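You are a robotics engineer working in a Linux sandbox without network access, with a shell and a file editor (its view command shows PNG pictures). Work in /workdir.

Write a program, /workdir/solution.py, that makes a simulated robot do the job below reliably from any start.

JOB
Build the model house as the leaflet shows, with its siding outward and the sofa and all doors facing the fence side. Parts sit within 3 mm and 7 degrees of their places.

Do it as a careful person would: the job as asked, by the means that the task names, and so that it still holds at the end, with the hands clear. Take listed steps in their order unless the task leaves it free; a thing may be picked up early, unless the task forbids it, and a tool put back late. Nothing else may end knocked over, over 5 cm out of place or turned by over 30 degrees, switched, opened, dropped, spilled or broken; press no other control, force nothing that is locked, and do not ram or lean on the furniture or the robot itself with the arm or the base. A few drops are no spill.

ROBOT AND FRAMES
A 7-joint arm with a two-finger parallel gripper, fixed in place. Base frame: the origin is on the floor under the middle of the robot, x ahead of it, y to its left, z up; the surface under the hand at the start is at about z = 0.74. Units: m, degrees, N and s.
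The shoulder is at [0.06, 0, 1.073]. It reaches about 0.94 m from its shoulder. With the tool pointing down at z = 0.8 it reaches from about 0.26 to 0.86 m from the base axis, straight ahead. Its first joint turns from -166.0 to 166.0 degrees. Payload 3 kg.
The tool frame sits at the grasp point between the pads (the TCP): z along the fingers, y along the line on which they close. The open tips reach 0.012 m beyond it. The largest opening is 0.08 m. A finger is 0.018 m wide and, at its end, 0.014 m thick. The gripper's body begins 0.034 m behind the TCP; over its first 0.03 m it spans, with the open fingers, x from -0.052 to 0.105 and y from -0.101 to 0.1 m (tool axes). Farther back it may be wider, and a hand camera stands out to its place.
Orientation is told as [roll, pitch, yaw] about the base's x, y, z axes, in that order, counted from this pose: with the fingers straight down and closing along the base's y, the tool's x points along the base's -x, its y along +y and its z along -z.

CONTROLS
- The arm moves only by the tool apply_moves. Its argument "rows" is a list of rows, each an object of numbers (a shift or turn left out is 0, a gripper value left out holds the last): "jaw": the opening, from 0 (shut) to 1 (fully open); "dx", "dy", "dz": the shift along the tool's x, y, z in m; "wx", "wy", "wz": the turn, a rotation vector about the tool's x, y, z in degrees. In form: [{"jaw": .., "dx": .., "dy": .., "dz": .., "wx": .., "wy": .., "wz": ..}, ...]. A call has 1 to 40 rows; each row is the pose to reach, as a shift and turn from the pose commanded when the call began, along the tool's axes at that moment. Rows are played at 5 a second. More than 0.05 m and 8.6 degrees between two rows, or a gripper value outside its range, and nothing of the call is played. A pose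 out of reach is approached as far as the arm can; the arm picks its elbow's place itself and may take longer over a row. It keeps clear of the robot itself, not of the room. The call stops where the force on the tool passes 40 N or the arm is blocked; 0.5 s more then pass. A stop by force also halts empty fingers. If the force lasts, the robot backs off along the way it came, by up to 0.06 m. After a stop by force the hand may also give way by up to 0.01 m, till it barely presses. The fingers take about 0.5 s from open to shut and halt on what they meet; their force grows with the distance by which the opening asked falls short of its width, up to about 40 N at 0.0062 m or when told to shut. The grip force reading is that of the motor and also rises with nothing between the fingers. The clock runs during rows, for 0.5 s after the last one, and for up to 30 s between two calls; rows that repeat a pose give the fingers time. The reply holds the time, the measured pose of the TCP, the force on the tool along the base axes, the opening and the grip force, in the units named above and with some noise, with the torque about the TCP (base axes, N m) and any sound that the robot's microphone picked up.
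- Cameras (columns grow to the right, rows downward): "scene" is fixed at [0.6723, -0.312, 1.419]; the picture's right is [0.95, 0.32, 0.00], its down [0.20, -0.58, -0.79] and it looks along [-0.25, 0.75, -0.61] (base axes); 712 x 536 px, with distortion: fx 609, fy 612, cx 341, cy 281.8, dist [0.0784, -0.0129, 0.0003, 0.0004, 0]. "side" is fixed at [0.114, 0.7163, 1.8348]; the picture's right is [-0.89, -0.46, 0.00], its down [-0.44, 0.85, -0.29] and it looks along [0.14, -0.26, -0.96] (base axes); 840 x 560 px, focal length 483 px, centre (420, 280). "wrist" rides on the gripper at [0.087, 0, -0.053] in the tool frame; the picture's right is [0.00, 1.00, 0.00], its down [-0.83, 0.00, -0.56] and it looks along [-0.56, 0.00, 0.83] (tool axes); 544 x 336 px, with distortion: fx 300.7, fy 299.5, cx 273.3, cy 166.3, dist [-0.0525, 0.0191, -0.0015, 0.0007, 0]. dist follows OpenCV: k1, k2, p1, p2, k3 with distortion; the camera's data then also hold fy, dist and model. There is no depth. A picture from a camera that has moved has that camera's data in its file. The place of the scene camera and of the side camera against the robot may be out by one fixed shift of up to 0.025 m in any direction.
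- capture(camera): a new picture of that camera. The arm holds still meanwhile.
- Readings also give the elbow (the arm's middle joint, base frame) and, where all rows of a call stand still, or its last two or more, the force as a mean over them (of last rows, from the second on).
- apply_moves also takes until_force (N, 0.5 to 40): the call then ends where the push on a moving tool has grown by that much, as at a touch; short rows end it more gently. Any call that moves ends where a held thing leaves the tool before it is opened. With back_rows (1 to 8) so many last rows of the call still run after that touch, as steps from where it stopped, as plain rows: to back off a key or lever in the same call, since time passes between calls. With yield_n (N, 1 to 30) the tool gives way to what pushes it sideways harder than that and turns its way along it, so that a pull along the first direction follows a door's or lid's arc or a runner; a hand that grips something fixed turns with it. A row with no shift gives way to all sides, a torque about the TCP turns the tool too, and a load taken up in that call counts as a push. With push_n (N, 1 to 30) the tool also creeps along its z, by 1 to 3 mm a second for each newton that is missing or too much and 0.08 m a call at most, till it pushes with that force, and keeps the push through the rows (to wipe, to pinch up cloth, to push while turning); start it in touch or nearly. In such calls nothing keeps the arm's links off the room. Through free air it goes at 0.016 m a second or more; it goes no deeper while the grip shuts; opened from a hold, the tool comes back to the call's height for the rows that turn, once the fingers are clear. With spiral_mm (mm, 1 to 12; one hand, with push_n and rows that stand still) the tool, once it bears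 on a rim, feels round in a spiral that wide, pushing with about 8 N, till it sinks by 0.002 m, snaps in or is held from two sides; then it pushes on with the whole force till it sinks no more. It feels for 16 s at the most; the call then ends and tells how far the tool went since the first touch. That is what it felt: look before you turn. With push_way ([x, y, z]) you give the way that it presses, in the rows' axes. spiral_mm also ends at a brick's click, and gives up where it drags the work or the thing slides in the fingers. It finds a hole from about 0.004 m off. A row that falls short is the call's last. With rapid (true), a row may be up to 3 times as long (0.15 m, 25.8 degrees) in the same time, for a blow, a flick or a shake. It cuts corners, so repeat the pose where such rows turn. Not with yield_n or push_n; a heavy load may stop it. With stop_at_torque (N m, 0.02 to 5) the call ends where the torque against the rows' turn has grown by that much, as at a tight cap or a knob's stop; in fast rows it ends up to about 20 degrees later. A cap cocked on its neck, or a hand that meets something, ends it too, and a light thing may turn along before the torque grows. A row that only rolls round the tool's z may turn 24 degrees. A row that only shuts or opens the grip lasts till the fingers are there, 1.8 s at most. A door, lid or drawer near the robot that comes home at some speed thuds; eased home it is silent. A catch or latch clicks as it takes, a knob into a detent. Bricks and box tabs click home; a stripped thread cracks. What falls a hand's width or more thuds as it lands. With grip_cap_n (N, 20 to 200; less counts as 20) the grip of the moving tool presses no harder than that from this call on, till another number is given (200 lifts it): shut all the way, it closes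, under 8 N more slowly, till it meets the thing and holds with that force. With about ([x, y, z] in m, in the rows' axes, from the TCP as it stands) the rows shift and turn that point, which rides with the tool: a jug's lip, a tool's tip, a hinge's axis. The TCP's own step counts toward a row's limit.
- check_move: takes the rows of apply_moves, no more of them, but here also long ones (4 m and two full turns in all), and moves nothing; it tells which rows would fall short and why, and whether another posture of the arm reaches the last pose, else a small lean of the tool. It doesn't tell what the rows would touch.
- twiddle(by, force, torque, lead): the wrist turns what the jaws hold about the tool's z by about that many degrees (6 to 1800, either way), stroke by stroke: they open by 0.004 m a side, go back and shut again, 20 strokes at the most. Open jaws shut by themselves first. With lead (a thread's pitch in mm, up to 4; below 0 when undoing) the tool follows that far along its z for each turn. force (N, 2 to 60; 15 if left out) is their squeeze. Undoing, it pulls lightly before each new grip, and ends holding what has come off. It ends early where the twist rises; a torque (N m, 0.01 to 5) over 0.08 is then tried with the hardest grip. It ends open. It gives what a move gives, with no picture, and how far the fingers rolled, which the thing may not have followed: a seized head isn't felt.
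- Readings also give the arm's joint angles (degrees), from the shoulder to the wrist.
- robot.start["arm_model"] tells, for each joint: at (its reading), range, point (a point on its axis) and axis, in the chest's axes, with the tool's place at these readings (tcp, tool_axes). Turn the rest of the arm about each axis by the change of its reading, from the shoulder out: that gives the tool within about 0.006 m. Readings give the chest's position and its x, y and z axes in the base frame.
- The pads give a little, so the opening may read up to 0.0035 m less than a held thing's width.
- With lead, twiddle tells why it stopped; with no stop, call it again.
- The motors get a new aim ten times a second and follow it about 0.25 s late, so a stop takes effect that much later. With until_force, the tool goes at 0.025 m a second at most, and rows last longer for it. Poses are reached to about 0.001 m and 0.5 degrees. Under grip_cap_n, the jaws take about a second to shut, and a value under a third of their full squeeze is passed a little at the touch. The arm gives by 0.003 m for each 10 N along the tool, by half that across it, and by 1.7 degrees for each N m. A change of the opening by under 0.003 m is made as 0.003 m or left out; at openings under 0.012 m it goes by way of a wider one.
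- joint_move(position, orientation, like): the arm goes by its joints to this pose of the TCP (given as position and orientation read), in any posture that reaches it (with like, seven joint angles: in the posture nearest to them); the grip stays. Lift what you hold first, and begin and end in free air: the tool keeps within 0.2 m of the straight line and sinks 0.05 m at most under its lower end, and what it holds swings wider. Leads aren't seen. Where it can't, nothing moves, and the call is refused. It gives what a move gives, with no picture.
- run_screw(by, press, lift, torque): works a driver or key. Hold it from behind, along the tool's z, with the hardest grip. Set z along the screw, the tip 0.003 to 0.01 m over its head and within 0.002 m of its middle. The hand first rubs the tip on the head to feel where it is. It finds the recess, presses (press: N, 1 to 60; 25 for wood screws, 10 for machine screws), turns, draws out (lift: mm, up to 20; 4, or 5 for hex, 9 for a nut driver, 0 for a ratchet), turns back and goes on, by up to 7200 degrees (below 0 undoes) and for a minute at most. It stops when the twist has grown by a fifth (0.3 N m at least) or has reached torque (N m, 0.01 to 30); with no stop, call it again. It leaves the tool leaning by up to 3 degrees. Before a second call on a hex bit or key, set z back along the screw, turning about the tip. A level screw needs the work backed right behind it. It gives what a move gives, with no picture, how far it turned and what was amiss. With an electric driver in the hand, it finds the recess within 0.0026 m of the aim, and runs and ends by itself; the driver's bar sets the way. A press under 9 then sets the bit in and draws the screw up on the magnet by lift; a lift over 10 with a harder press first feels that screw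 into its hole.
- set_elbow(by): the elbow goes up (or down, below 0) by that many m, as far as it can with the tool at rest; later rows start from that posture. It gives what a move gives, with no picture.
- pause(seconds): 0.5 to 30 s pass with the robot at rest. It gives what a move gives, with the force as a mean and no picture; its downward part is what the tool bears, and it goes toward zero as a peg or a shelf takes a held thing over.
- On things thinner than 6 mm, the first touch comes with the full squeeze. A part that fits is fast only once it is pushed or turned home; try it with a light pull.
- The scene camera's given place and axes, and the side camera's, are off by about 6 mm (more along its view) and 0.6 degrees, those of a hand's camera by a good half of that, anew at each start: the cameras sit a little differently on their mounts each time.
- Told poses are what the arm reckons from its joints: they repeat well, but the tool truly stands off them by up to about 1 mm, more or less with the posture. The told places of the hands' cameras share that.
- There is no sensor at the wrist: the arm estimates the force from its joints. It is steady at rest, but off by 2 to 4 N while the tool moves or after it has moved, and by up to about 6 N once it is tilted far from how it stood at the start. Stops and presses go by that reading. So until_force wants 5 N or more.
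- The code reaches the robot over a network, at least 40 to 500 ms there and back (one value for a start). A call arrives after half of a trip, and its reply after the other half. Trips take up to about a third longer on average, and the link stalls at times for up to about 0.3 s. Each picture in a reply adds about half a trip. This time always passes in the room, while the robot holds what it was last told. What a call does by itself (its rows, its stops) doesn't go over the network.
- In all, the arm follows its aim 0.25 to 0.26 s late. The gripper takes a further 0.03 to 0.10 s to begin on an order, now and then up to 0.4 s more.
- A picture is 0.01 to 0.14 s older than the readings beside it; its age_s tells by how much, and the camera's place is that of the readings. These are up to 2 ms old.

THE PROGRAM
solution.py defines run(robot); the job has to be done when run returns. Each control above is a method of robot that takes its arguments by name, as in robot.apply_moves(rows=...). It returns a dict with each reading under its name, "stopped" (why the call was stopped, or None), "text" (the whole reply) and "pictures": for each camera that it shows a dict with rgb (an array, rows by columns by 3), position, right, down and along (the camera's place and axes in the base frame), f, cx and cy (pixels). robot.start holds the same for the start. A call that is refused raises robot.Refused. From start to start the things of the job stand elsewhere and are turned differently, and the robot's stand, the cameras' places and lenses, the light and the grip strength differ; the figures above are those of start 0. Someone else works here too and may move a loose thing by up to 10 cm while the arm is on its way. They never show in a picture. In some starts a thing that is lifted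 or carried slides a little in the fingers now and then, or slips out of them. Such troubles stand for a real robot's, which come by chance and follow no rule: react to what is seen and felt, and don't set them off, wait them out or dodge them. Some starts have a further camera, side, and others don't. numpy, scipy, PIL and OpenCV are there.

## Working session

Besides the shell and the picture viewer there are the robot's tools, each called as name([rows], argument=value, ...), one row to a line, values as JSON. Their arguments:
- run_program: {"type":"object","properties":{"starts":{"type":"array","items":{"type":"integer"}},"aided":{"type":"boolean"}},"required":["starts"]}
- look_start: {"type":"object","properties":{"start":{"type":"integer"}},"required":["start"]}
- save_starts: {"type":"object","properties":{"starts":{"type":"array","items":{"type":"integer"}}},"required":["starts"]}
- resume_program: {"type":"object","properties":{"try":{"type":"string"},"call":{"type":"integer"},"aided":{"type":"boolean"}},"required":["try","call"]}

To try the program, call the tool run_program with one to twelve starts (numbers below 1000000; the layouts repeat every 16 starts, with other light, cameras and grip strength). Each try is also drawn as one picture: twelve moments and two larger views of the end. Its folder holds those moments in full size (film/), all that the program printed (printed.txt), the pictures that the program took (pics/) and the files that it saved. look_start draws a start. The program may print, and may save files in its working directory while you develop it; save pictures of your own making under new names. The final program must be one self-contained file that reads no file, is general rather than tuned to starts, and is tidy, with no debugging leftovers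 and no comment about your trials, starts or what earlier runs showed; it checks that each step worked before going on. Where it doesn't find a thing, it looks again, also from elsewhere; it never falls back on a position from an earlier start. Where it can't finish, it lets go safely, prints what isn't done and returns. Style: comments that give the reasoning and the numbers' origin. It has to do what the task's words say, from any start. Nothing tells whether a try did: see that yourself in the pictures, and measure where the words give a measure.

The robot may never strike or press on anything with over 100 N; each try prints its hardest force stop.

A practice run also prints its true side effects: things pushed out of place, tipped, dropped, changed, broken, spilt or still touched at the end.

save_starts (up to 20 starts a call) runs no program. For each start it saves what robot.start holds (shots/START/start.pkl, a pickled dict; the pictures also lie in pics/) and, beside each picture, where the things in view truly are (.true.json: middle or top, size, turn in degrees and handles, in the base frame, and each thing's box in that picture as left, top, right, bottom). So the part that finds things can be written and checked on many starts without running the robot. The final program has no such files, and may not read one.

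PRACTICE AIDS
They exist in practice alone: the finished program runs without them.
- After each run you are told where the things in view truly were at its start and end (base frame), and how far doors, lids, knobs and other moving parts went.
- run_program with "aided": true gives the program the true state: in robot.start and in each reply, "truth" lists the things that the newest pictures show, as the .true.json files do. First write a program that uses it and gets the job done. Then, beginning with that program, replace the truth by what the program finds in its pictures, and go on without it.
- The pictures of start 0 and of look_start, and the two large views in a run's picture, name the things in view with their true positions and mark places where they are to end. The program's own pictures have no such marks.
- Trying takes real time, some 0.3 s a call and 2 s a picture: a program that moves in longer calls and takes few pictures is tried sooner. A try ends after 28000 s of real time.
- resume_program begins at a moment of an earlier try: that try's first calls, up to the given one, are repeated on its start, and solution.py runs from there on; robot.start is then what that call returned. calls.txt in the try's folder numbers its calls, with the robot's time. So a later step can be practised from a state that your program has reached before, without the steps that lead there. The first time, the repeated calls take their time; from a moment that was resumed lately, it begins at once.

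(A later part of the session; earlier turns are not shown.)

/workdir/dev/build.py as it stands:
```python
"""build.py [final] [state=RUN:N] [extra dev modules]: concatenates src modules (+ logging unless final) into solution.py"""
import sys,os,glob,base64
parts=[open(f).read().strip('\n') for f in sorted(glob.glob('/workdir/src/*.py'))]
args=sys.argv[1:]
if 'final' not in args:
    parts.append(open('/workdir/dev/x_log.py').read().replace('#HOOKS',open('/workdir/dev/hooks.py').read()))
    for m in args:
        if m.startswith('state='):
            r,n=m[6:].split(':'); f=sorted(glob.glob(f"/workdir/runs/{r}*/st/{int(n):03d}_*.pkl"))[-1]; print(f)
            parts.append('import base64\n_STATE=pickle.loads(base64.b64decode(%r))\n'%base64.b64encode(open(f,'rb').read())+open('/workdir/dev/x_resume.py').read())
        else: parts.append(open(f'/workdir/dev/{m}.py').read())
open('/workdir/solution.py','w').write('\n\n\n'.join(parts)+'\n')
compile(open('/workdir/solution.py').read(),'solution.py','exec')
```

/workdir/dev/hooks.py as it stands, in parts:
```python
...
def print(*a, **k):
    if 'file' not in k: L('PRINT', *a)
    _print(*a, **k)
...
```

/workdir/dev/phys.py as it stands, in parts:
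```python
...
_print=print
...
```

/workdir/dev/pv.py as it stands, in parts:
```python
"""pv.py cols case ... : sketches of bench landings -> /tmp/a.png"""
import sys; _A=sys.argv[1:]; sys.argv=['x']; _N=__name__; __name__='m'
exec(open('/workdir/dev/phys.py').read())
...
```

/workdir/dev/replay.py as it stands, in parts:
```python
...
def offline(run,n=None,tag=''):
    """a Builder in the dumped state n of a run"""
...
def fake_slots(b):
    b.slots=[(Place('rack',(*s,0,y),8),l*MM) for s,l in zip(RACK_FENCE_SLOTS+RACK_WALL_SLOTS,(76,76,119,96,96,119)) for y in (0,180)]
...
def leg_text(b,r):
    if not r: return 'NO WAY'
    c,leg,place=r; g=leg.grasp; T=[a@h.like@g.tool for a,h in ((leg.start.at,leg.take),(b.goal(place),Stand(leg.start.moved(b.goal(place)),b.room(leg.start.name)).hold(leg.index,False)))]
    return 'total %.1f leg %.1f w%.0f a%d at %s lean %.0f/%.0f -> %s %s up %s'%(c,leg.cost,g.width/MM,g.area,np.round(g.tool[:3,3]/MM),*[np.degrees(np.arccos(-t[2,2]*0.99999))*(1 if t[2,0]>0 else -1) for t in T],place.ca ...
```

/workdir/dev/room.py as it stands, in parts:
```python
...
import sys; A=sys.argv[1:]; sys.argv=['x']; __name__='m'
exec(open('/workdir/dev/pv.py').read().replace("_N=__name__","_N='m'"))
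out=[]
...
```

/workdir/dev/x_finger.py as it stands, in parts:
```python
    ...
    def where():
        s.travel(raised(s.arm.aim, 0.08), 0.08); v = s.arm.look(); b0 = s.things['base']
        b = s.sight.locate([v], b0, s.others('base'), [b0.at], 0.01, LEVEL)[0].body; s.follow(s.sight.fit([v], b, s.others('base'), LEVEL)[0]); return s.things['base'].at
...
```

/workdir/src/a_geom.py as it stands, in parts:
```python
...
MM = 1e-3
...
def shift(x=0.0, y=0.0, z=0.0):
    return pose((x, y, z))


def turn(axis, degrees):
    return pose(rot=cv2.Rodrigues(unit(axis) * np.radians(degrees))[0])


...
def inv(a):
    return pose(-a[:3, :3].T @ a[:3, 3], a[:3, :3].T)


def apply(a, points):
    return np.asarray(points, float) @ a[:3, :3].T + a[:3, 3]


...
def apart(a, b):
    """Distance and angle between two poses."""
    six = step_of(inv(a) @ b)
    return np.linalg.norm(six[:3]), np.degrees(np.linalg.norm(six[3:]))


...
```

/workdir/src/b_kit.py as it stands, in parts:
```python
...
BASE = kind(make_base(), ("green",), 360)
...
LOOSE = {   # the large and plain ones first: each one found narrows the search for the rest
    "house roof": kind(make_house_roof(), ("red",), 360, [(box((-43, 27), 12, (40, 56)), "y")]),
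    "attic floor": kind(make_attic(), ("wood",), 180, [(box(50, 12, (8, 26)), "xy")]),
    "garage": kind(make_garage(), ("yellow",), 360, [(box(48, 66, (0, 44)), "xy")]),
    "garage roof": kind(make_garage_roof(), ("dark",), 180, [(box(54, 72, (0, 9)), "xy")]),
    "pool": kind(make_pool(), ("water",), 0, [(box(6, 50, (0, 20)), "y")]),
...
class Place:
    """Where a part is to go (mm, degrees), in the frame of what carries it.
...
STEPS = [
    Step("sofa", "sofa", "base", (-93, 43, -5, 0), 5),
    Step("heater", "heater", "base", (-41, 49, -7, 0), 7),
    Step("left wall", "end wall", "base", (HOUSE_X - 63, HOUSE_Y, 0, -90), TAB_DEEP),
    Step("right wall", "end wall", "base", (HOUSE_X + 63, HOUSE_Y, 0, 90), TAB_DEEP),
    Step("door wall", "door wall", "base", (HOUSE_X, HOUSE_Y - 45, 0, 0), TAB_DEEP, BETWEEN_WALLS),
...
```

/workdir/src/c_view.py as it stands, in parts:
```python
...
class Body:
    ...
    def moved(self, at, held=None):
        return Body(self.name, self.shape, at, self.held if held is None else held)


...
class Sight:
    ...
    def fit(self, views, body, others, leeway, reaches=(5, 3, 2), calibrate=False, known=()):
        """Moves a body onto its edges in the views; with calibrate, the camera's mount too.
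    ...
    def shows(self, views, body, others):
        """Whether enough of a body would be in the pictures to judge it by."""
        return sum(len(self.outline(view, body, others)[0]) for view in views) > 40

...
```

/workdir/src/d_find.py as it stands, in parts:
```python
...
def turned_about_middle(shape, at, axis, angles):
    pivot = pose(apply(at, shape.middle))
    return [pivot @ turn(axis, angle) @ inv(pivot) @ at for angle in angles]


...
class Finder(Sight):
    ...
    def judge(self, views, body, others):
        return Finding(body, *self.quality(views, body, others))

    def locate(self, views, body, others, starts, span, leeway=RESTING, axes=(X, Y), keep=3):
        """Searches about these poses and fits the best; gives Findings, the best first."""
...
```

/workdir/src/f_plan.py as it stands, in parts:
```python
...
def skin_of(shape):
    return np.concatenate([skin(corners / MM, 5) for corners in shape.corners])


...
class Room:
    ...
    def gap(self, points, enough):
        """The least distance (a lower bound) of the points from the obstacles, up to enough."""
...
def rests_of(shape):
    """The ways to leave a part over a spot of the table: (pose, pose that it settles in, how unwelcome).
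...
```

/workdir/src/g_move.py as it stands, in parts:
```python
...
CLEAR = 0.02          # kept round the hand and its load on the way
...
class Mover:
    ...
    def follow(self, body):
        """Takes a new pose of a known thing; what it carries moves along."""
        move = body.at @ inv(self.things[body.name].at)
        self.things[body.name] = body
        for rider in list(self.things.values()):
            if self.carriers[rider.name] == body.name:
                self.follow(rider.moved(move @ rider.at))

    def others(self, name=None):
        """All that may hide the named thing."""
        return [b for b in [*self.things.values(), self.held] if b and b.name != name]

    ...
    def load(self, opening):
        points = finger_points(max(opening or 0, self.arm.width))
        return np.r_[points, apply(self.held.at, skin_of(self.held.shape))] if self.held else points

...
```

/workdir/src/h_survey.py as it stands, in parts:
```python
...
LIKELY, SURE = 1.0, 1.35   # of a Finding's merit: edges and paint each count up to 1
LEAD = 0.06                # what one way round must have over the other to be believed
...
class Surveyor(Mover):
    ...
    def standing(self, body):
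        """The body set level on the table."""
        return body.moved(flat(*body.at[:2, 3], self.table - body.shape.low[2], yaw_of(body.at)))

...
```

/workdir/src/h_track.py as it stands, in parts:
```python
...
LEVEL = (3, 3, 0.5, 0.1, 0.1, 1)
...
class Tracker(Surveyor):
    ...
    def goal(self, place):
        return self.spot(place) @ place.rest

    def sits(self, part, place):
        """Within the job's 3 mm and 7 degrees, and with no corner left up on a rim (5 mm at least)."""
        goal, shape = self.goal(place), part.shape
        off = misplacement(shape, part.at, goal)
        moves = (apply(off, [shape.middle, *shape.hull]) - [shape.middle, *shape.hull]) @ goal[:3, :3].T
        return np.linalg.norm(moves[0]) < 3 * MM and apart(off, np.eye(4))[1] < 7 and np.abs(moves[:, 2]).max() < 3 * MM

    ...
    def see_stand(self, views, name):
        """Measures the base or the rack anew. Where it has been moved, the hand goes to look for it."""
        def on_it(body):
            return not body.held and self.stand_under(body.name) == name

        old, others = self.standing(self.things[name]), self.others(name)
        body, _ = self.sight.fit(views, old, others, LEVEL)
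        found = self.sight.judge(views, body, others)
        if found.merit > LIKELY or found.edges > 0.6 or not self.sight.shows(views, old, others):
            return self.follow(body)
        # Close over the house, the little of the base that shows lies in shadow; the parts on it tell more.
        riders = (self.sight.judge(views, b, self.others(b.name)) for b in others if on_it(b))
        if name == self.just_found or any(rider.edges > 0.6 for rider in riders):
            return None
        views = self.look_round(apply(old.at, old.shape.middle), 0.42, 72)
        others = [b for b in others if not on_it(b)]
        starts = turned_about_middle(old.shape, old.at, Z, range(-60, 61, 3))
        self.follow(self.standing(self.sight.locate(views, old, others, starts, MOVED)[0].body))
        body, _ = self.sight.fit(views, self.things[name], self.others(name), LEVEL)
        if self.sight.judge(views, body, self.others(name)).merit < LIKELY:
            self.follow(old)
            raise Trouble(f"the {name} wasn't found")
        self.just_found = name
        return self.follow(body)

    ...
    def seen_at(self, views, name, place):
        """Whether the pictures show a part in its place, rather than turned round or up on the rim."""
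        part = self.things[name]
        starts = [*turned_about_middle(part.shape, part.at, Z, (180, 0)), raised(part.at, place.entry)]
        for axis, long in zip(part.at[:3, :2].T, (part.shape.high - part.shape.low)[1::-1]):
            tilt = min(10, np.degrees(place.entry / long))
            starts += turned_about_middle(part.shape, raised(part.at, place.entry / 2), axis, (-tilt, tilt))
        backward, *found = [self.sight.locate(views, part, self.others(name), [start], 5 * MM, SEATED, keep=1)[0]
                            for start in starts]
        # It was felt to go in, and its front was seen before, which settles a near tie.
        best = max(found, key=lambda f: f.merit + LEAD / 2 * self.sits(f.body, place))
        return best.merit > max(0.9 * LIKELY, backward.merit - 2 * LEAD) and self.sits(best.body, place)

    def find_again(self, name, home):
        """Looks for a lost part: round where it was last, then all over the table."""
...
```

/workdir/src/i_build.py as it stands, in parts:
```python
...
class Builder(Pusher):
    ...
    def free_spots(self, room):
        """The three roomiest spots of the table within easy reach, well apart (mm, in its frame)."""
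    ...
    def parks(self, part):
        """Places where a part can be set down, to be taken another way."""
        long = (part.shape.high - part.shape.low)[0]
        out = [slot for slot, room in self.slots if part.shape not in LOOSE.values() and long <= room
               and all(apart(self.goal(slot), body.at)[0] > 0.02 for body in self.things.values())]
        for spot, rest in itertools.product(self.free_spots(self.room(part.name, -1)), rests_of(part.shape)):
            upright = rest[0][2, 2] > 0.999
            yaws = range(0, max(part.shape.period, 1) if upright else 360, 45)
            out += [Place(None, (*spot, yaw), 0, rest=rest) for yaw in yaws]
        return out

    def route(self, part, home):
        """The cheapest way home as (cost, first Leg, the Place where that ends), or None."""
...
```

```bash
cd /workdir && cat > /tmp/r4.py <<'E'
import sys; sys.argv=['x']; __name__='m'
exec(open('/workdir/dev/pv.py').read().replace("_N=__name__","_N='m'"))
rng=np.random.default_rng(1); R=[]
for run in ('033_start230','033_start232','033_start233'):
    F=sorted(glob.glob(f'/workdir/runs/{run}/st/*_held.pkl'))
    for f in F:
        n=int(os.path.basename(f).split('_')[0]); S,v,T,h,d=st(run,n,'held'); b=offline(run,n,'held'); b.held=h
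        true=b.standing(b.things['base'])
        if np.linalg.norm((b.arm.at-true.at)[:2,3])>0.16: continue
        T0=dict(b.things)
        for size in (0,8,20,40,80):
            b.things=dict(T0); a=rng.uniform(0,6.28)
            old=true.moved(shift(size*MM*np.cos(a),size*MM*np.sin(a))@true.at@turn(Z,rng.normal()*size/8)); b.follow(old); O=b.others('base')
            f1=S.judge([v],S.fit([v],old,O,LEVEL)[0],O); g=S.locate([v],old,O,turned_about_middle(BASE,old.at,Z,(-4,0,4)),20*MM,LEVEL,keep=1)[0]
            err=lambda x: np.linalg.norm((apply(x.body.at,apply(inv(true.at),[b.arm.at[:3,3]]))[0]-b.arm.at[:3,3])[:2])/MM
            R.append((size,f1.edges,f1.paint,err(f1),g.edges,g.paint,err(g),S.shows([v],old,O),h.name,run,n))
pickle.dump(R,open('/tmp/R.pkl','wb'))
E
time python /tmp/r4.py; cat > /tmp/r5.py <<'E'
import pickle,numpy as np
R=pickle.load(open('/tmp/R.pkl','rb')); A=np.array([r[:8] for r in R],float)
mer=lambda e,p:e+np.minimum(p,1.7*e)
for size in (0,8,20,40,80):
    a=A[A[:,0]==size]; _,e,p,er,ge,gp,ger,sh=a.T
    old=(mer(e,p)>1)|(e>0.6)|(sh==0)
    print(size,len(a),'OLD good/bad/look',(old&(er<2)).sum(),(old&(er>=2)).sum(),(~old).sum(),end='   ')
    for thr in (0.6,0.65,0.7):
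        use=(e<0.75)&(ge>np.maximum(thr,e+0.1)); E=np.where(use,ge,e); ER=np.where(use,ger,er); acc=(E>thr)|(sh==0)
        print('NEW%.2f'%thr,(acc&(ER<2)).sum(),(acc&(ER>=2)).sum(),(~acc).sum(),end='   ')
    print()
for r in R:
    if (r[0]==0 and (r[1]<0.7 or r[6]>2)) or (r[0]>0 and (r[4]>0.6 and r[6]>2)): print([round(float(x),2) for x in r[:8]],r[8:])
E
python /tmp/r5.py
```

```text
0 59 OLD good/bad/look 57 2 0   NEW0.60 57 2 0   NEW0.65 57 2 0   NEW0.70 56 2 1   
8 59 OLD good/bad/look 4 33 22   NEW0.60 50 8 1   NEW0.65 50 8 1   NEW0.70 47 8 4   
20 59 OLD good/bad/look 0 5 54   NEW0.60 43 7 9   NEW0.65 42 5 12   NEW0.70 39 4 16   
40 59 OLD good/bad/look 0 3 56   NEW0.60 30 6 23   NEW0.65 27 5 27   NEW0.70 25 5 29   
80 59 OLD good/bad/look 0 2 57   NEW0.60 0 2 57   NEW0.65 0 2 57   NEW0.70 0 2 57   
[20.0, 0.24, 0.64, 11.77, 0.62, 0.74, 2.55, 1.0] ('house roof', '033_start230', 418)
[0.0, 0.92, 0.87, 2.45, 0.92, 0.87, 2.45, 1.0] ('heater', '033_start232', 197)
[8.0, 0.22, 0.88, 8.22, 0.91, 0.88, 2.47, 1.0] ('heater', '033_start232', 197)
[20.0, 0.1, 0.66, 21.43, 0.9, 0.78, 2.44, 1.0] ('heater', '033_start232', 197)
[40.0, 0.12, 0.57, 39.0, 0.89, 0.78, 2.44, 1.0] ('heater', '033_start232', 197)
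[0.0, 0.86, 0.85, 2.93, 0.86, 0.85, 2.93, 1.0] ('heater', '033_start232', 482)
[8.0, 0.49, 0.85, 6.32, 0.82, 0.78, 2.85, 1.0] ('heater', '033_start232', 482)
[20.0, 0.13, 0.51, 20.92, 0.67, 0.7, 2.92, 1.0] ('heater', '033_start232', 482)
[40.0, 0.18, 0.42, 46.04, 0.61, 0.73, 2.84, 1.0] ('heater', '033_start232', 482)
[8.0, 0.33, 0.79, 6.27, 0.77, 0.8, 2.55, 1.0] ('attic floor', '033_start232', 665)
[0.0, 0.68, 0.5, 0.54, 0.68, 0.5, 0.55, 1.0] ('house roof', '033_start232', 836)
[0.0, 0.0, 0.5, 0.0, 0.0, 0.5, 48.18, 0.0] ('chimney', '033_start232', 967)
[20.0, 0.23, 0.39, 19.68, 0.62, 0.66, 2.04, 1.0] ('wall 4', '033_start233', 405)
[0.0, 0.85, 0.5, 0.13, 0.85, 0.5, 2.59, 1.0] ('wall 4', '033_start233', 409)
[8.0, 0.06, 0.5, 11.16, 0.85, 0.5, 11.27, 1.0] ('wall 4', '033_start233', 409)
[0.0, 0.87, 0.5, 0.26, 0.87, 0.5, 2.59, 1.0] ('wall 4', '033_start233', 411)
[0.0, 0.52, 0.69, 1.4, 0.39, 0.69, 3.19, 0.0] ('garage', '033_start233', 487)
[0.0, 0.59, 0.35, 1.73, 0.35, 0.55, 3.4, 0.0] ('garage', '033_start233', 489)
[0.0, 0.85, 0.5, 0.35, 0.31, 0.57, 6.32, 1.0] ('attic floor', '033_start233', 541)
[40.0, 0.1, 0.36, 38.12, 0.73, 0.79, 2.01, 1.0] ('attic floor', '033_start233', 545)
real	1m32.646s
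user	1m31.666s
sys	0m1.068s
```

```bash
cd /workdir && python dev/tv.py 3 4 45 033_start230:493 033_start230:502 && python - <<'E'
import cv2,numpy as np
a=cv2.imread('/tmp/a.png'); b=cv2.imread('/tmp/b.png'); h=a.shape[0]
b=cv2.resize(b[:330,:330],(h,h)); cv2.imwrite('/tmp/c.png',np.hstack([a,b]))
E
```

```text
(no output)
```

View /tmp/c.png

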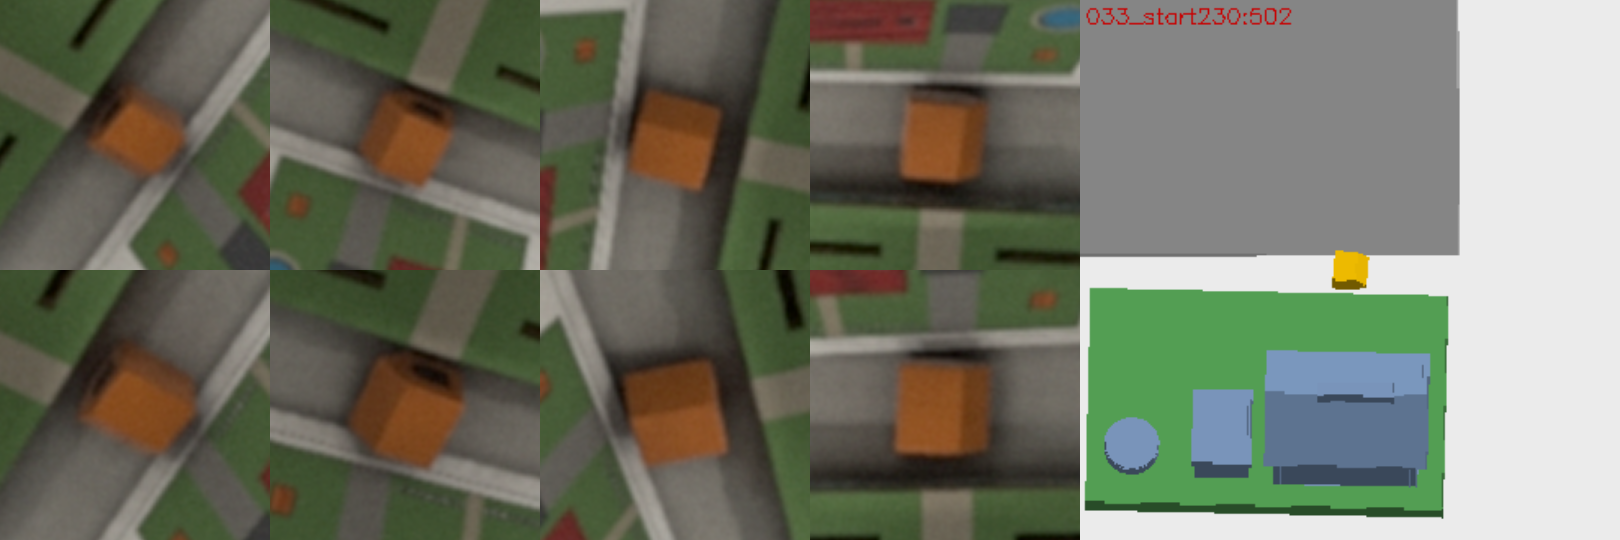

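```bash
cd /workdir && cat > /tmp/r5.py <<'E'
import pickle,numpy as np
R=pickle.load(open('/tmp/R.pkl','rb')); A=np.array([r[:8] for r in R],float)
mer=lambda e,p:e+np.minimum(p,1.7*e)
for size in (0,8,20,40,80):
    a=A[A[:,0]==size]; _,e,p,er,ge,gp,ger,sh=a.T
    use=(e<0.75)&(mer(ge,gp)>1.35)&(ge>e+0.15); E=np.where(use,ge,e); P=np.where(use,gp,p); ER=np.where(use,ger,er)
    for nm,acc in (('keep',(E>0.6)|(mer(E,P)>1)|(sh==0)),('strict',(E>0.6)|((E>0.5)&(mer(E,P)>1)&(np.abs(ger-er)<3))|(sh==0))):
        print(size,nm,'good/bad/look',(acc&(ER<3)).sum(),(acc&(ER>=3)).sum(),(~acc).sum(),'used',use.sum(),'wrongly',(use&(ger>3)).sum(),end='   ')
    print()
E
python /tmp/r5.py; PYTHONPATH=. python - <<'E'
from dev.ed import *
sub('src/h_track.py','''        body, _ = self.sight.fit(views, old, others, LEVEL)
        found = self.sight.judge(views, body, others)
        if found.merit > LIKELY or found.edges > 0.6 or not self.sight.shows(views, old, others):
            return self.follow(body)
''','''        found = self.sight.judge(views, self.sight.fit(views, old, others, LEVEL)[0], others)
        if found.edges < 0.75:   # a nudge of 5 mm is already more than a fit can follow
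            near = turned_about_middle(old.shape, old.at, Z, (-4, 0, 4))
            nudged = self.sight.locate(views, old, others, near, 0.02, LEVEL, keep=1)[0]
            found = nudged if nudged.merit > SURE and nudged.edges > found.edges + 0.15 else found
        if found.merit > LIKELY or found.edges > 0.6 or not self.sight.shows(views, old, others):
            return self.follow(found.body)
''')
sub('src/h_track.py','''        # It was felt to go in, and its front was seen before, which settles a near tie.
        best = max(found, key=lambda f: f.merit + LEAD / 2 * self.sits(f.body, place))
        return best.merit > max(0.9 * LIKELY, backward.merit - 2 * LEAD) and self.sits(best.body, place)
''','''        # It was felt to go in, and its front was seen before, which settles a near tie.
        best = max(found + [backward] * (part.shape.period == 360),
                   key=lambda f: f.merit + LEAD / 2 * self.sits(f.body, place))
        return best.merit > 0.9 * LIKELY and self.sits(best.body, place)
''')
sub('src/i_build.py','''        long = (part.shape.high - part.shape.low)[0]
        out = [slot for slot, room in self.slots if part.shape not in LOOSE.values() and long <= room
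               and all(apart(self.goal(slot), body.at)[0] > 0.02 for body in self.things.values())]
        for spot, rest in itertools.product(self.free_spots(self.room(part.name, -1)), rests_of(part.shape)):
            upright = rest[0][2, 2] > 0.999
            yaws = range(0, max(part.shape.period, 1) if upright else 360, 45)
            out += [Place(None, (*spot, yaw), 0, rest=rest) for yaw in yaws]
        return out
''','''        def roomy(place):
            return all(room.gap(apply(self.spot(place) @ at, skin_of(part.shape)), CLEAR) > CLEAR / 2
                       for at in (place.rest, place.settled))

        room, long = self.room(part.name, -1), (part.shape.high - part.shape.low)[0]
        out = [slot for slot, longest in self.slots if part.shape not in LOOSE.values() and long <= longest
               and all(apart(self.goal(slot), body.at)[0] > 0.02 for body in self.things.values())]
        for spot, rest in itertools.product(self.free_spots(room), rests_of(part.shape)):
            upright = rest[0][2, 2] > 0.999
            yaws = range(0, max(part.shape.period, 1) if upright else 360, 45)
            out += filter(roomy, (Place(None, (*spot, yaw), 0, rest=rest) for yaw in yaws))
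        return out
''')
E
cat > /tmp/r6.py <<'E'
import sys; sys.argv=['x']; __name__='m'
exec(open('/workdir/dev/pv.py').read().replace("_N=__name__","_N='m'"))
b=offline('033_start231',254,'do_'); fake_slots(b); part=b.things['wall 1']
t=time.time(); P=b.parks(part); _print(len(P),time.time()-t, [(s.tolist(), round(b.room('wall 1',-1).gap(apply(b.top.at,[s*MM]),0.2),3)) for s in b.free_spots(b.room('wall 1',-1))])
t=time.time(); _print(leg_text(b,b.route(part,STEPS[4].place)),time.time()-t)
E
python /tmp/r6.py; grep -h "PLACED wall" runs/033_*/log.txt | grep -E "back(\+|-0.0)" | cut -c1-150
```

```text
0 keep good/bad/look 59 0 0 used 0 wrongly 0   0 strict good/bad/look 59 0 0 used 0 wrongly 0   
8 keep good/bad/look 51 6 2 used 48 wrongly 1   8 strict good/bad/look 51 5 3 used 48 wrongly 1   
20 keep good/bad/look 42 4 13 used 42 wrongly 0   20 strict good/bad/look 42 3 14 used 42 wrongly 0   
40 keep good/bad/look 27 3 29 used 27 wrongly 0   40 strict good/bad/look 27 3 29 used 27 wrongly 0   
80 keep good/bad/look 0 2 57 used 0 wrongly 0   80 strict good/bad/look 0 2 57 used 0 wrongly 0   
174 0.39382243156433105 [([-175.0, -270.0, 0.0], np.float64(0.068)), ([-325.0, 105.0, 0.0], np.float64(0.161)), ([400.0, -220.0, 0.0], np.float64(0.048))]
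total 24.6 leg 10.8 w70 a13 at [  0. -13.  27.] lean 16/-40 -> None [ 400. -220.] up [-1.  0.  0.] 5.605124235153198
[152 330s cpu79]   PLACED wall 2 e0.78 p0.78 v2 back+0.02 -0.1 0.0 0.2 0.0 -0.0 0.2 vs truth [-1.2  0.1 -1. ] yaw 0.2 tilt 90
[291 719s cpu138]   PLACED wall 1 e0.82 p0.81 v2 back-0.03 -0.2 -0.5 0.9 -0.1 0.0 0.0 vs truth [-0.8  0.6 -1.1] yaw -20.8 tilt 90
```

```bash
cd /workdir && ls && python dev/build.py final && python dev/lint.py; wc -l solution.py; diff solution.py bak/final_030.py | head -150
```

```text
bak
dev
lay.py
pics
runs
shots
solution.py
src
start0
unused []
2671 solution.py
1,9d0
< """Builds the model house from its kit, in the order of the leaflet.
< 
< Every part has a measured model. The hand camera is calibrated on the base, and the models are
< fitted to its pictures: first to find everything, then before each grasp, in the fingers over the
< place, and after letting go. Grasps and ways are chosen so that the whole hand has room, and each
< part is felt in with a few newtons. One that was moved, has slipped out or doesn't sit is looked
< for anew; if it has fallen, it is pushed or lifted clear, and turned over on the table as needed.
< """
< 
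727c718
<     def measure(self, view, body, others, reach):
---
>     def measure(self, view, body, others, reach, spacing=3.0):
729c720
<         index, points, uv, normal = self.outline(view, body, others)
---
>         index, points, uv, normal = self.outline(view, body, others, spacing)
966,968d956
< COAT = 700   # so many points stand for a part's surface
< 
< 
970c958
< def coat_of(shape):
---
> def coat_of(shape, count=700):
975c963
<     pick = dice.choice(len(faces), 8 * COAT, p=areas / areas.sum())
---
>     pick = dice.choice(len(faces), 8 * count, p=areas / areas.sum())
980c968
<     while len(order) < COAT:
---
>     while len(order) < count:
1155c1143
<             totals = score(np.array([b.at for b in bodies]), COAT, 2) + [f.merit for f in found]
---
>             totals = score(np.array([b.at for b in bodies]), 700, 2) + [f.merit for f in found]
1161c1149
<         poses = bettered(distinct(bettered(poses, 60, 0.6 * coarse, 250, 4), shape, 10), 10, 0.25 * coarse, COAT, 2)
---
>         poses = bettered(distinct(bettered(poses, 60, 0.6 * coarse, 250, 4), shape, 10), 10, 0.25 * coarse, 700, 2)
1163c1151
<         poses = bettered(distinct(best @ flips, shape, 24), 5, 0.25 * coarse, COAT, 2)
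---
>         poses = bettered(distinct(best @ flips, shape, 24), 5, 0.25 * coarse, 700, 2)
1297c1285
<         self.stopped = reply["stopped"]
---
>         self.force, self.stopped = np.array(reply["ft_force"]), reply["stopped"]
1808,1811c1796
<         """A picture of a point, from the first of these headings that the arm has room for; or None.
< 
<         Where none has, the camera goes higher, lower and farther off.
<         """
---
>         """A picture of a point, from the first of these headings that the arm has room for."""
1813,1814c1798,1799
<         for farther, give in ((0, 8), (0.04, 16), (0.1, 25)):
<             for steeper, heading in itertools.product((0, give, -give), headings):
---
>         for farther, steeper in ((0, 0), (0, 8), (0, -8), (0.04, 0), (0.04, 16), (0.04, -16), (0.1, 0), (0.1, 25), (0.1, -25)):
>             for heading in headings:
1845,1849d1829
<     def __init__(self, robot):
<         super().__init__(robot)
<         self.views = []   # the pictures of a search that is under way
<         self.slots = []   # the rack's Places, each with the longest part that it takes
< 
1850a1831
>         self.views = []
2015,2016c1996,1997
<                 self.slots = [(Place("rack", (*slot, 0, yaw), TAB_DEEP), np.ptp(f.body.shape.hull[:, 0]))
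<                               for slot, f in zip(RACK_FENCE_SLOTS + RACK_WALL_SLOTS, contents) for yaw in (0, 180)]
---
>                 self.slots = [(Place("rack", (*slot, 0, yaw), TAB_DEEP), np.ptp(finding.body.shape.hull[:, 0]))
>                               for slot, finding in zip(RACK_FENCE_SLOTS + RACK_WALL_SLOTS, contents) for yaw in (0, 180)]
2105,2109c2086,2087
<         found = self.sight.judge(views, self.sight.fit(views, old, others, LEVEL)[0], others)
<         if found.edges < 0.75:   # a nudge of 5 mm is already more than a fit can follow
<             near = turned_about_middle(old.shape, old.at, Z, (-4, 0, 4))
<             nudged = self.sight.locate(views, old, others, near, 0.02, LEVEL, keep=1)[0]
<             found = nudged if nudged.merit > SURE and nudged.edges > found.edges + 0.15 else found
---
>         body, _ = self.sight.fit(views, old, others, LEVEL)
>         found = self.sight.judge(views, body, others)
2111c2089
<             return self.follow(found.body)
---
>             return self.follow(body)
2187,2189c2165,2166
<         """Whether the pictures show a part in its place, rather than turned round or up on the rim."""
<         part = self.things[name]
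<         starts = [*turned_about_middle(part.shape, part.at, Z, (180, 0)), raised(part.at, place.entry)]
---
>         """Whether the pictures show a part in its place, rather than partly or wholly up on the rim."""
>         part, starts = self.things[name], []
2193,2197c2170,2173
<         backward, *found = [self.sight.locate(views, part, self.others(name), [start], 5 * MM, SEATED, keep=1)[0]
<                             for start in starts]
<         # It was felt to go in, and its front was seen before, which settles a near tie.
<         best = max(found + [backward] * (part.shape.period == 360),
<                    key=lambda f: f.merit + LEAD / 2 * self.sits(f.body, place))
---
>         found = [self.sight.locate(views, part, self.others(name), [start], 5 * MM, SEATED, keep=1)[0]
>                  for start in [part.at, raised(part.at, place.entry), *starts]]
>         # It was felt to go in, which settles a near tie.
>         best = max(found, key=lambda f: f.merit + LEAD / 2 * self.sits(f.body, place))
2226,2228c2202,2203
<                 if any(self.sits(found.body, slot) for slot, _ in self.slots):
<                     return self.put(found.body, "rack")
<                 return self.put(found.body if self.sits(found.body, home) else self.settled(found.body))
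---
>                 in_rack = any(self.sits(found.body, slot) for slot, _ in self.slots)
>                 return self.put(self.settled(found.body), "rack" if in_rack else None)
2231,2235d2205
<     def floors_under(self, points, name):
<         """The height of whatever is at these spots, but for the named thing."""
<         eye, ends = points.mean(0) + 100 * Z, points * [1, 1, 0]   # so far up that its sight lines are upright
<         return eye[2] * (1 - cast(eye, ends, [*self.others(name), self.top])[0])
< 
2237c2207
<         """A part that seems to lie level on something is taken to do so exactly: nothing here is under 4 mm thick."""
---
>         """A part that seems to lie level on the table, the base or the rack is taken to do so exactly."""
2239,2241c2209,2211
<         corners = apply(level, part.shape.hull)
<         gap = min(corners[:, 2].min() - self.floors_under(corners, part.name), key=abs)
<         return part.moved(raised(level, -gap)) if abs(gap) < 3.5 * MM and apart(level, part.at)[1] < 3 else part
---
>         floors = [self.table, self.things["base"].at[2, 3], self.things["rack"].at[2, 3]]
>         gap = min(apply(level, part.shape.hull)[:, 2].min() - floors, key=abs)
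>         return part.moved(raised(level, -gap)) if abs(gap) < 2 * MM and apart(level, part.at)[1] < 3 else part
2296a2267,2271
>     def floors_under(self, points, name):
>         """The height of whatever is at these spots, but for the named thing."""
>         eye, ends = points.mean(0) + 100 * Z, points * [1, 1, 0]   # so far up that its sight lines are upright
>         return eye[2] * (1 - cast(eye, ends, [*self.others(name), self.top])[0])
> 
2485,2486c2460,2461
<     def free_spots(self, room):
<         """The three roomiest spots of the table within easy reach, well apart (mm, in its frame)."""
---
>     def free_spots(self, room, count=3):
>         """The roomiest spots of the table within easy reach, well apart (mm, in its frame)."""
2494c2469
<         for _ in range(3):
---
>         for _ in range(count):
2501,2506c2476,2477
```

run_program(starts=[234,235,236,237,238,239])

```text
start 234: the program ran to its end; ended at 865 s after 373 calls; force stops 0; side effects: none; picture: runs/034_start234/film.png
truly, at the start (base frame, m): garden base middle [0.487, 0.083, 0.75], turned -77.0 degrees; end wall middle [0.422, 0.399, 0.789], turned -76.0 degrees; end wall middle [0.466, 0.41, 0.789], turned -76.0 degrees; window wall middle [0.51, 0.422, 0.785], turned -76.0 degrees; door wall middle [0.379, 0.388, 0.785], turned -76.0 degrees; fence panel middle [0.564, 0.482, 0.768], turned -76.0 degrees; fence panel middle [0.587, 0.395, 0.768], turned -76.0 degrees; model sofa middle [0.269, 0.438, 0.753], turned 121.0 degrees; model water heater middle [0.28, 0.045, 0.763], turned 54.0 degrees; attic floor middle [0.597, -0.217, 0.753], turned -71.0 degrees; house roof middle [0.405, -0.204, 0.768], turned -94.0 degrees; chimney middle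 [0.499, -0.209, 0.761], turned -120.0 degrees; model garage middle [0.631, -0.353, 0.762], turned 102.0 degrees; garage roof middle [0.296, -0.351, 0.748], turned 163.0 degrees; model pool middle [0.295, -0.221, 0.75], turned 105.0 degrees; model doghouse middle [0.465, -0.335, 0.755], turned 141.0 degrees
truly, at the end (base frame, m): garden base middle [0.487, 0.083, 0.75], turned -77.0 degrees; end wall middle [0.489, 0.225, 0.791], turned -167.0 degrees; end wall middle [0.518, 0.103, 0.791], turned 13.0 degrees; window wall middle [0.547, 0.174, 0.787], turned 103.0 degrees; door wall middle [0.46, 0.153, 0.787], turned -77.0 degrees; fence panel middle [0.395, 0.09, 0.77], turned -77.0 degrees; fence panel middle [0.373, 0.181, 0.77], turned -77.0 degrees; model sofa middle [0.507, 0.183, 0.768], turned -76.0 degrees; model water heater middle [0.525, 0.134, 0.776], turned 52.0 degrees; attic floor middle [0.504, 0.164, 0.835], turned 103.0 degrees; house roof middle [0.504, 0.164, 0.858], turned -77.0 degrees; chimney middle [0.516, 0.114, 0.877], turned -77.0 degrees; model garage middle [0.54, 0.054, 0.777], turned -77.0 degrees; garage roof middle [0.539, 0.053, 0.8], turned -77.0 degrees; model pool middle [0.566, -0.026, 0.765], turned -117.0 degrees; model doghouse middle [0.472, -0.048, 0.77], turned -77.0 degrees
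The house is built.

start 235: the program ran to its end; ended at 1129 s after 509 calls; force stops 0; side effects: none; picture: runs/034_start235/film.png
truly, at the start (base frame, m): garden base middle [0.559, 0.143, 0.75], turned -84.0 degrees; end wall middle [0.539, 0.456, 0.789], turned -75.0 degrees; end wall middle [0.583, 0.467, 0.789], turned -75.0 degrees; window wall middle [0.627, 0.479, 0.785], turned -75.0 degrees; door wall middle [0.496, 0.444, 0.785], turned -75.0 degrees; fence panel middle [0.681, 0.54, 0.768], turned -75.0 degrees; fence panel middle [0.704, 0.453, 0.768], turned -75.0 degrees; model sofa middle [0.39, 0.18, 0.753], turned -38.0 degrees; model water heater middle [0.384, 0.055, 0.763], turned 114.0 degrees; attic floor middle [0.714, -0.352, 0.753], turned 47.0 degrees; house roof middle [0.532, -0.172, 0.768], turned -100.0 degrees; chimney middle [0.736, -0.173, 0.761], turned -156.0 degrees; model garage middle [0.391, -0.247, 0.762], turned 74.0 degrees; garage roof middle [0.525, -0.361, 0.748], turned -94.0 degrees; model pool middle [0.416, -0.149, 0.75], turned 111.0 degrees; model doghouse middle [0.814, -0.142, 0.755], turned -100.0 degrees
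truly, at the end (base frame, m): garden base middle [0.551, 0.14, 0.75], turned -85.0 degrees; end wall middle [0.574, 0.281, 0.791], turned -175.0 degrees; end wall middle [0.585, 0.155, 0.791], turned 5.0 degrees; window wall middle [0.624, 0.222, 0.787], turned 95.0 degrees; door wall middle [0.534, 0.214, 0.787], turned -85.0 degrees; fence panel middle [0.453, 0.255, 0.77], turned 95.0 degrees; fence panel middle [0.461, 0.16, 0.77], turned -85.0 degrees; model water heater middle [0.596, 0.185, 0.776], turned 125.0 degrees; attic floor middle [0.579, 0.218, 0.835], turned 95.0 degrees; house roof middle [0.579, 0.218, 0.858], turned -85.0 degrees; chimney middle [0.583, 0.166, 0.877], turned -175.0 degrees; model garage middle [0.599, 0.104, 0.777], turned -86.0 degrees; garage roof middle [0.599, 0.104, 0.8], turned -86.0 degrees; model pool middle [0.613, 0.02, 0.765], turned -146.0 degrees; model doghouse middle [0.516, 0.013, 0.77], turned -86.0 degrees; leaflet middle [0.825, 0.117, 0.873], turned -95.0 degrees
window wall: it slipped out of the fingers
garage: it doesn't go in
The house is built.

start 236: the program ran to its end; ended at 1025 s after 408 calls; force stops 0; side effects: none; picture: runs/034_start236/film.png
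truly, at the start (base frame, m): garden base middle [0.272, 0.536, 0.75], turned -47.0 degrees; end wall middle [-0.035, 0.734, 0.789], turned -64.0 degrees; end wall middle [0.006, 0.754, 0.789], turned -64.0 degrees; window wall middle [0.046, 0.774, 0.785], turned -64.0 degrees; door wall middle [-0.075, 0.714, 0.785], turned -64.0 degrees; fence panel middle [0.087, 0.845, 0.768], turned -64.0 degrees; fence panel middle [0.127, 0.764, 0.768], turned -64.0 degrees; model sofa middle [-0.094, 0.603, 0.753], turned 61.0 degrees; model water heater middle [0.377, 0.081, 0.763], turned 117.0 degrees; attic floor middle [0.534, 0.359, 0.753], turned -44.0 degrees; house roof middle [0.392, 0.225, 0.768], turned -150.0 degrees; chimney middle [0.269, 0.316, 0.761], turned -137.0 degrees; model garage middle [0.621, 0.107, 0.762], turned 58.0 degrees; garage roof middle [0.464, 0.098, 0.748], turned -106.0 degrees; model pool middle [0.11, 0.458, 0.75], turned -147.0 degrees; model doghouse middle [0.618, 0.415, 0.755], turned 129.0 degrees
truly, at the end (base frame, m): garden base middle [0.273, 0.533, 0.75], turned -47.0 degrees; end wall middle [0.204, 0.658, 0.791], turned -137.0 degrees; end wall middle [0.291, 0.566, 0.791], turned 43.0 degrees; window wall middle [0.28, 0.642, 0.787], turned 133.0 degrees; door wall middle [0.214, 0.581, 0.787], turned -47.0 degrees; fence panel middle [0.125, 0.563, 0.77], turned -47.0 degrees; fence panel middle [0.189, 0.494, 0.77], turned -47.0 degrees; model sofa middle [0.241, 0.63, 0.768], turned -47.0 degrees; model water heater middle [0.28, 0.596, 0.776], turned 173.0 degrees; attic floor middle [0.247, 0.612, 0.835], turned -47.0 degrees; house roof middle [0.247, 0.612, 0.858], turned -47.0 degrees; chimney middle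 [0.282, 0.574, 0.877], turned -137.0 degrees; model garage middle [0.333, 0.534, 0.777], turned -47.0 degrees; garage roof middle [0.334, 0.534, 0.8], turned -47.0 degrees; model pool middle [0.395, 0.477, 0.765], turned -115.0 degrees; model doghouse middle [0.324, 0.412, 0.77], turned -47.0 degrees
The house is built.

start 237: the program ran to its end; ended at 878 s after 368 calls; force stops 1, the hardest at 40 N; side effects: none; picture: runs/034_start237/film.png
truly, at the start (base frame, m): garden base middle [0.305, 0.425, 0.75], turned -45.0 degrees; end wall middle [0.101, 0.659, 0.789], turned -19.0 degrees; end wall middle [0.116, 0.702, 0.789], turned -19.0 degrees; window wall middle [0.131, 0.744, 0.785], turned -19.0 degrees; door wall middle [0.086, 0.617, 0.785], turned -19.0 degrees; fence panel middle [0.111, 0.823, 0.768], turned -19.0 degrees; fence panel middle [0.196, 0.793, 0.768], turned -19.0 degrees; model sofa middle [0.118, 0.315, 0.753], turned -15.0 degrees; model water heater middle [0.145, 0.376, 0.763], turned 62.0 degrees; attic floor middle [0.6, 0.28, 0.753], turned -37.0 degrees; house roof middle [0.456, 0.2, 0.768], turned -50.0 degrees; chimney middle [0.208, 0.275, 0.761], turned 46.0 degrees; model garage middle [0.291, 0.181, 0.762], turned 33.0 degrees; garage roof middle [0.602, 0.011, 0.748], turned -37.0 degrees; model pool middle [0.042, 0.496, 0.75], turned 165.0 degrees; model doghouse middle [0.49, 0.481, 0.755], turned 31.0 degrees
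truly, at the end (base frame, m): garden base middle [0.305, 0.425, 0.75], turned -45.0 degrees; end wall middle [0.23, 0.547, 0.791], turned -135.0 degrees; end wall middle [0.321, 0.459, 0.791], turned 45.0 degrees; window wall middle [0.307, 0.535, 0.787], turned 136.0 degrees; door wall middle [0.244, 0.471, 0.787], turned -45.0 degrees; fence panel middle [0.156, 0.448, 0.77], turned -44.0 degrees; fence panel middle [0.223, 0.382, 0.77], turned -44.0 degrees; model sofa middle [0.268, 0.521, 0.768], turned -44.0 degrees; model water heater middle [0.31, 0.489, 0.776], turned 62.0 degrees; attic floor middle [0.275, 0.503, 0.835], turned 135.0 degrees; house roof middle [0.276, 0.504, 0.858], turned -45.0 degrees; chimney middle [0.313, 0.467, 0.877], turned 45.0 degrees; model garage middle [0.365, 0.43, 0.777], turned -45.0 degrees; garage roof middle [0.365, 0.429, 0.8], turned 136.0 degrees; model pool middle [0.43, 0.375, 0.765], turned -165.0 degrees; model doghouse middle [0.361, 0.306, 0.77], turned -45.0 degrees
The house is built.

start 238: the program ran to its end; ended at 949 s after 402 calls; force stops 0; side effects: none; picture: runs/034_start238/film.png
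truly, at the start (base frame, m): garden base middle [0.522, 0.267, 0.75], turned -89.0 degrees; end wall middle [0.468, 0.633, 0.789], turned -108.0 degrees; end wall middle [0.511, 0.619, 0.789], turned -108.0 degrees; window wall middle [0.554, 0.605, 0.785], turned -108.0 degrees; door wall middle [0.425, 0.646, 0.785], turned -108.0 degrees; fence panel middle [0.632, 0.628, 0.768], turned -108.0 degrees; fence panel middle [0.605, 0.542, 0.768], turned -108.0 degrees; model sofa middle [0.358, 0.424, 0.753], turned 64.0 degrees; model water heater middle [0.352, 0.255, 0.763], turned -70.0 degrees; attic floor middle [0.55, 0.005, 0.753], turned -90.0 degrees; house roof middle [0.423, -0.007, 0.768], turned -89.0 degrees; chimney middle [0.284, 0.442, 0.761], turned 169.0 degrees; model garage middle [0.636, -0.194, 0.762], turned 58.0 degrees; garage roof middle [0.388, -0.175, 0.748], turned -107.0 degrees; model pool middle [0.268, 0.233, 0.75], turned -22.0 degrees; model doghouse middle [0.73, -0.062, 0.755], turned -73.0 degrees
truly, at the end (base frame, m): garden base middle [0.52, 0.265, 0.75], turned -88.0 degrees; end wall middle [0.551, 0.404, 0.791], turned -178.0 degrees; end wall middle [0.555, 0.278, 0.791], turned 2.0 degrees; window wall middle [0.598, 0.343, 0.787], turned 91.0 degrees; door wall middle [0.508, 0.34, 0.787], turned -89.0 degrees; fence panel middle [0.632, 0.628, 0.768], turned -108.0 degrees; fence panel middle [0.605, 0.542, 0.768], turned -108.0 degrees; model sofa middle [0.561, 0.36, 0.768], turned -89.0 degrees; model water heater middle [0.568, 0.308, 0.776], turned -82.0 degrees; attic floor middle [0.553, 0.342, 0.835], turned -88.0 degrees; house roof middle [0.553, 0.341, 0.858], turned -88.0 degrees; chimney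 middle [0.669, 0.303, 0.748], turned -133.0 degrees; model garage middle [0.566, 0.227, 0.777], turned -88.0 degrees; garage roof middle [0.566, 0.226, 0.8], turned -88.0 degrees; model pool middle [0.575, 0.143, 0.765], turned -133.0 degrees; model doghouse middle [0.479, 0.141, 0.77], turned -88.0 degrees
chimney: it doesn't seem to sit right
chimney: there is no way to take it to its place
chimney: there is no way to take it to its place
chimney: there is no way to take it to its place
chimney: there is no way to take it to its place
chimney: there is no way to take it to its place
chimney: there is no way to take it to its place
chimney: there is no way to take it to its place
Stopped: the chimney couldn't be built in.
Not done: chimney, right fence, left fence

start 239: the program ran to its end; ended at 856 s after 396 calls; force stops 0; side effects: none; picture: runs/034_start239/film.png
truly, at the start (base frame, m): garden base middle [0.345, 0.455, 0.75], turned -49.0 degrees; end wall middle [0.08, 0.618, 0.789], turned -33.0 degrees; end wall middle [0.104, 0.655, 0.789], turned -33.0 degrees; window wall middle [0.129, 0.693, 0.785], turned -33.0 degrees; door wall middle [0.055, 0.58, 0.785], turned -33.0 degrees; fence panel middle [0.129, 0.774, 0.768], turned -33.0 degrees; fence panel middle [0.204, 0.725, 0.768], turned -33.0 degrees; model sofa middle [0.065, 0.465, 0.753], turned -66.0 degrees; model water heater middle [0.177, 0.365, 0.763], turned -69.0 degrees; attic floor middle [0.561, 0.279, 0.753], turned -48.0 degrees; house roof middle [0.466, 0.19, 0.768], turned -47.0 degrees; chimney middle [0.234, 0.254, 0.761], turned 36.0 degrees; model garage middle [0.749, 0.337, 0.762], turned -125.0 degrees; garage roof middle [0.541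, 0.053, 0.748], turned 37.0 degrees; model pool middle [0.411, 0.081, 0.75], turned 129.0 degrees; model doghouse middle [0.565, 0.113, 0.755], turned -129.0 degrees
truly, at the end (base frame, m): garden base middle [0.345, 0.455, 0.75], turned -49.0 degrees; end wall middle [0.281, 0.582, 0.791], turned -139.0 degrees; end wall middle [0.364, 0.487, 0.791], turned 41.0 degrees; window wall middle [0.356, 0.565, 0.787], turned 131.0 degrees; door wall middle [0.288, 0.505, 0.787], turned -49.0 degrees; fence panel middle [0.199, 0.489, 0.77], turned -48.0 degrees; fence panel middle [0.26, 0.418, 0.77], turned -49.0 degrees; model sofa middle [0.317, 0.553, 0.768], turned -49.0 degrees; model water heater middle [0.355, 0.518, 0.776], turned -75.0 degrees; attic floor middle [0.322, 0.535, 0.835], turned -49.0 degrees; house roof middle [0.322, 0.536, 0.858], turned -49.0 degrees; chimney middle [0.356, 0.497, 0.877], turned 41.0 degrees; model garage middle [0.406, 0.455, 0.777], turned -49.0 degrees; garage roof middle [0.406, 0.455, 0.8], turned 131.0 degrees; model pool middle [0.466, 0.395, 0.765], turned -128.0 degrees; model doghouse middle [0.393, 0.332, 0.77], turned -49.0 degrees
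house roof: it slipped out of the fingers
The house is built.
```

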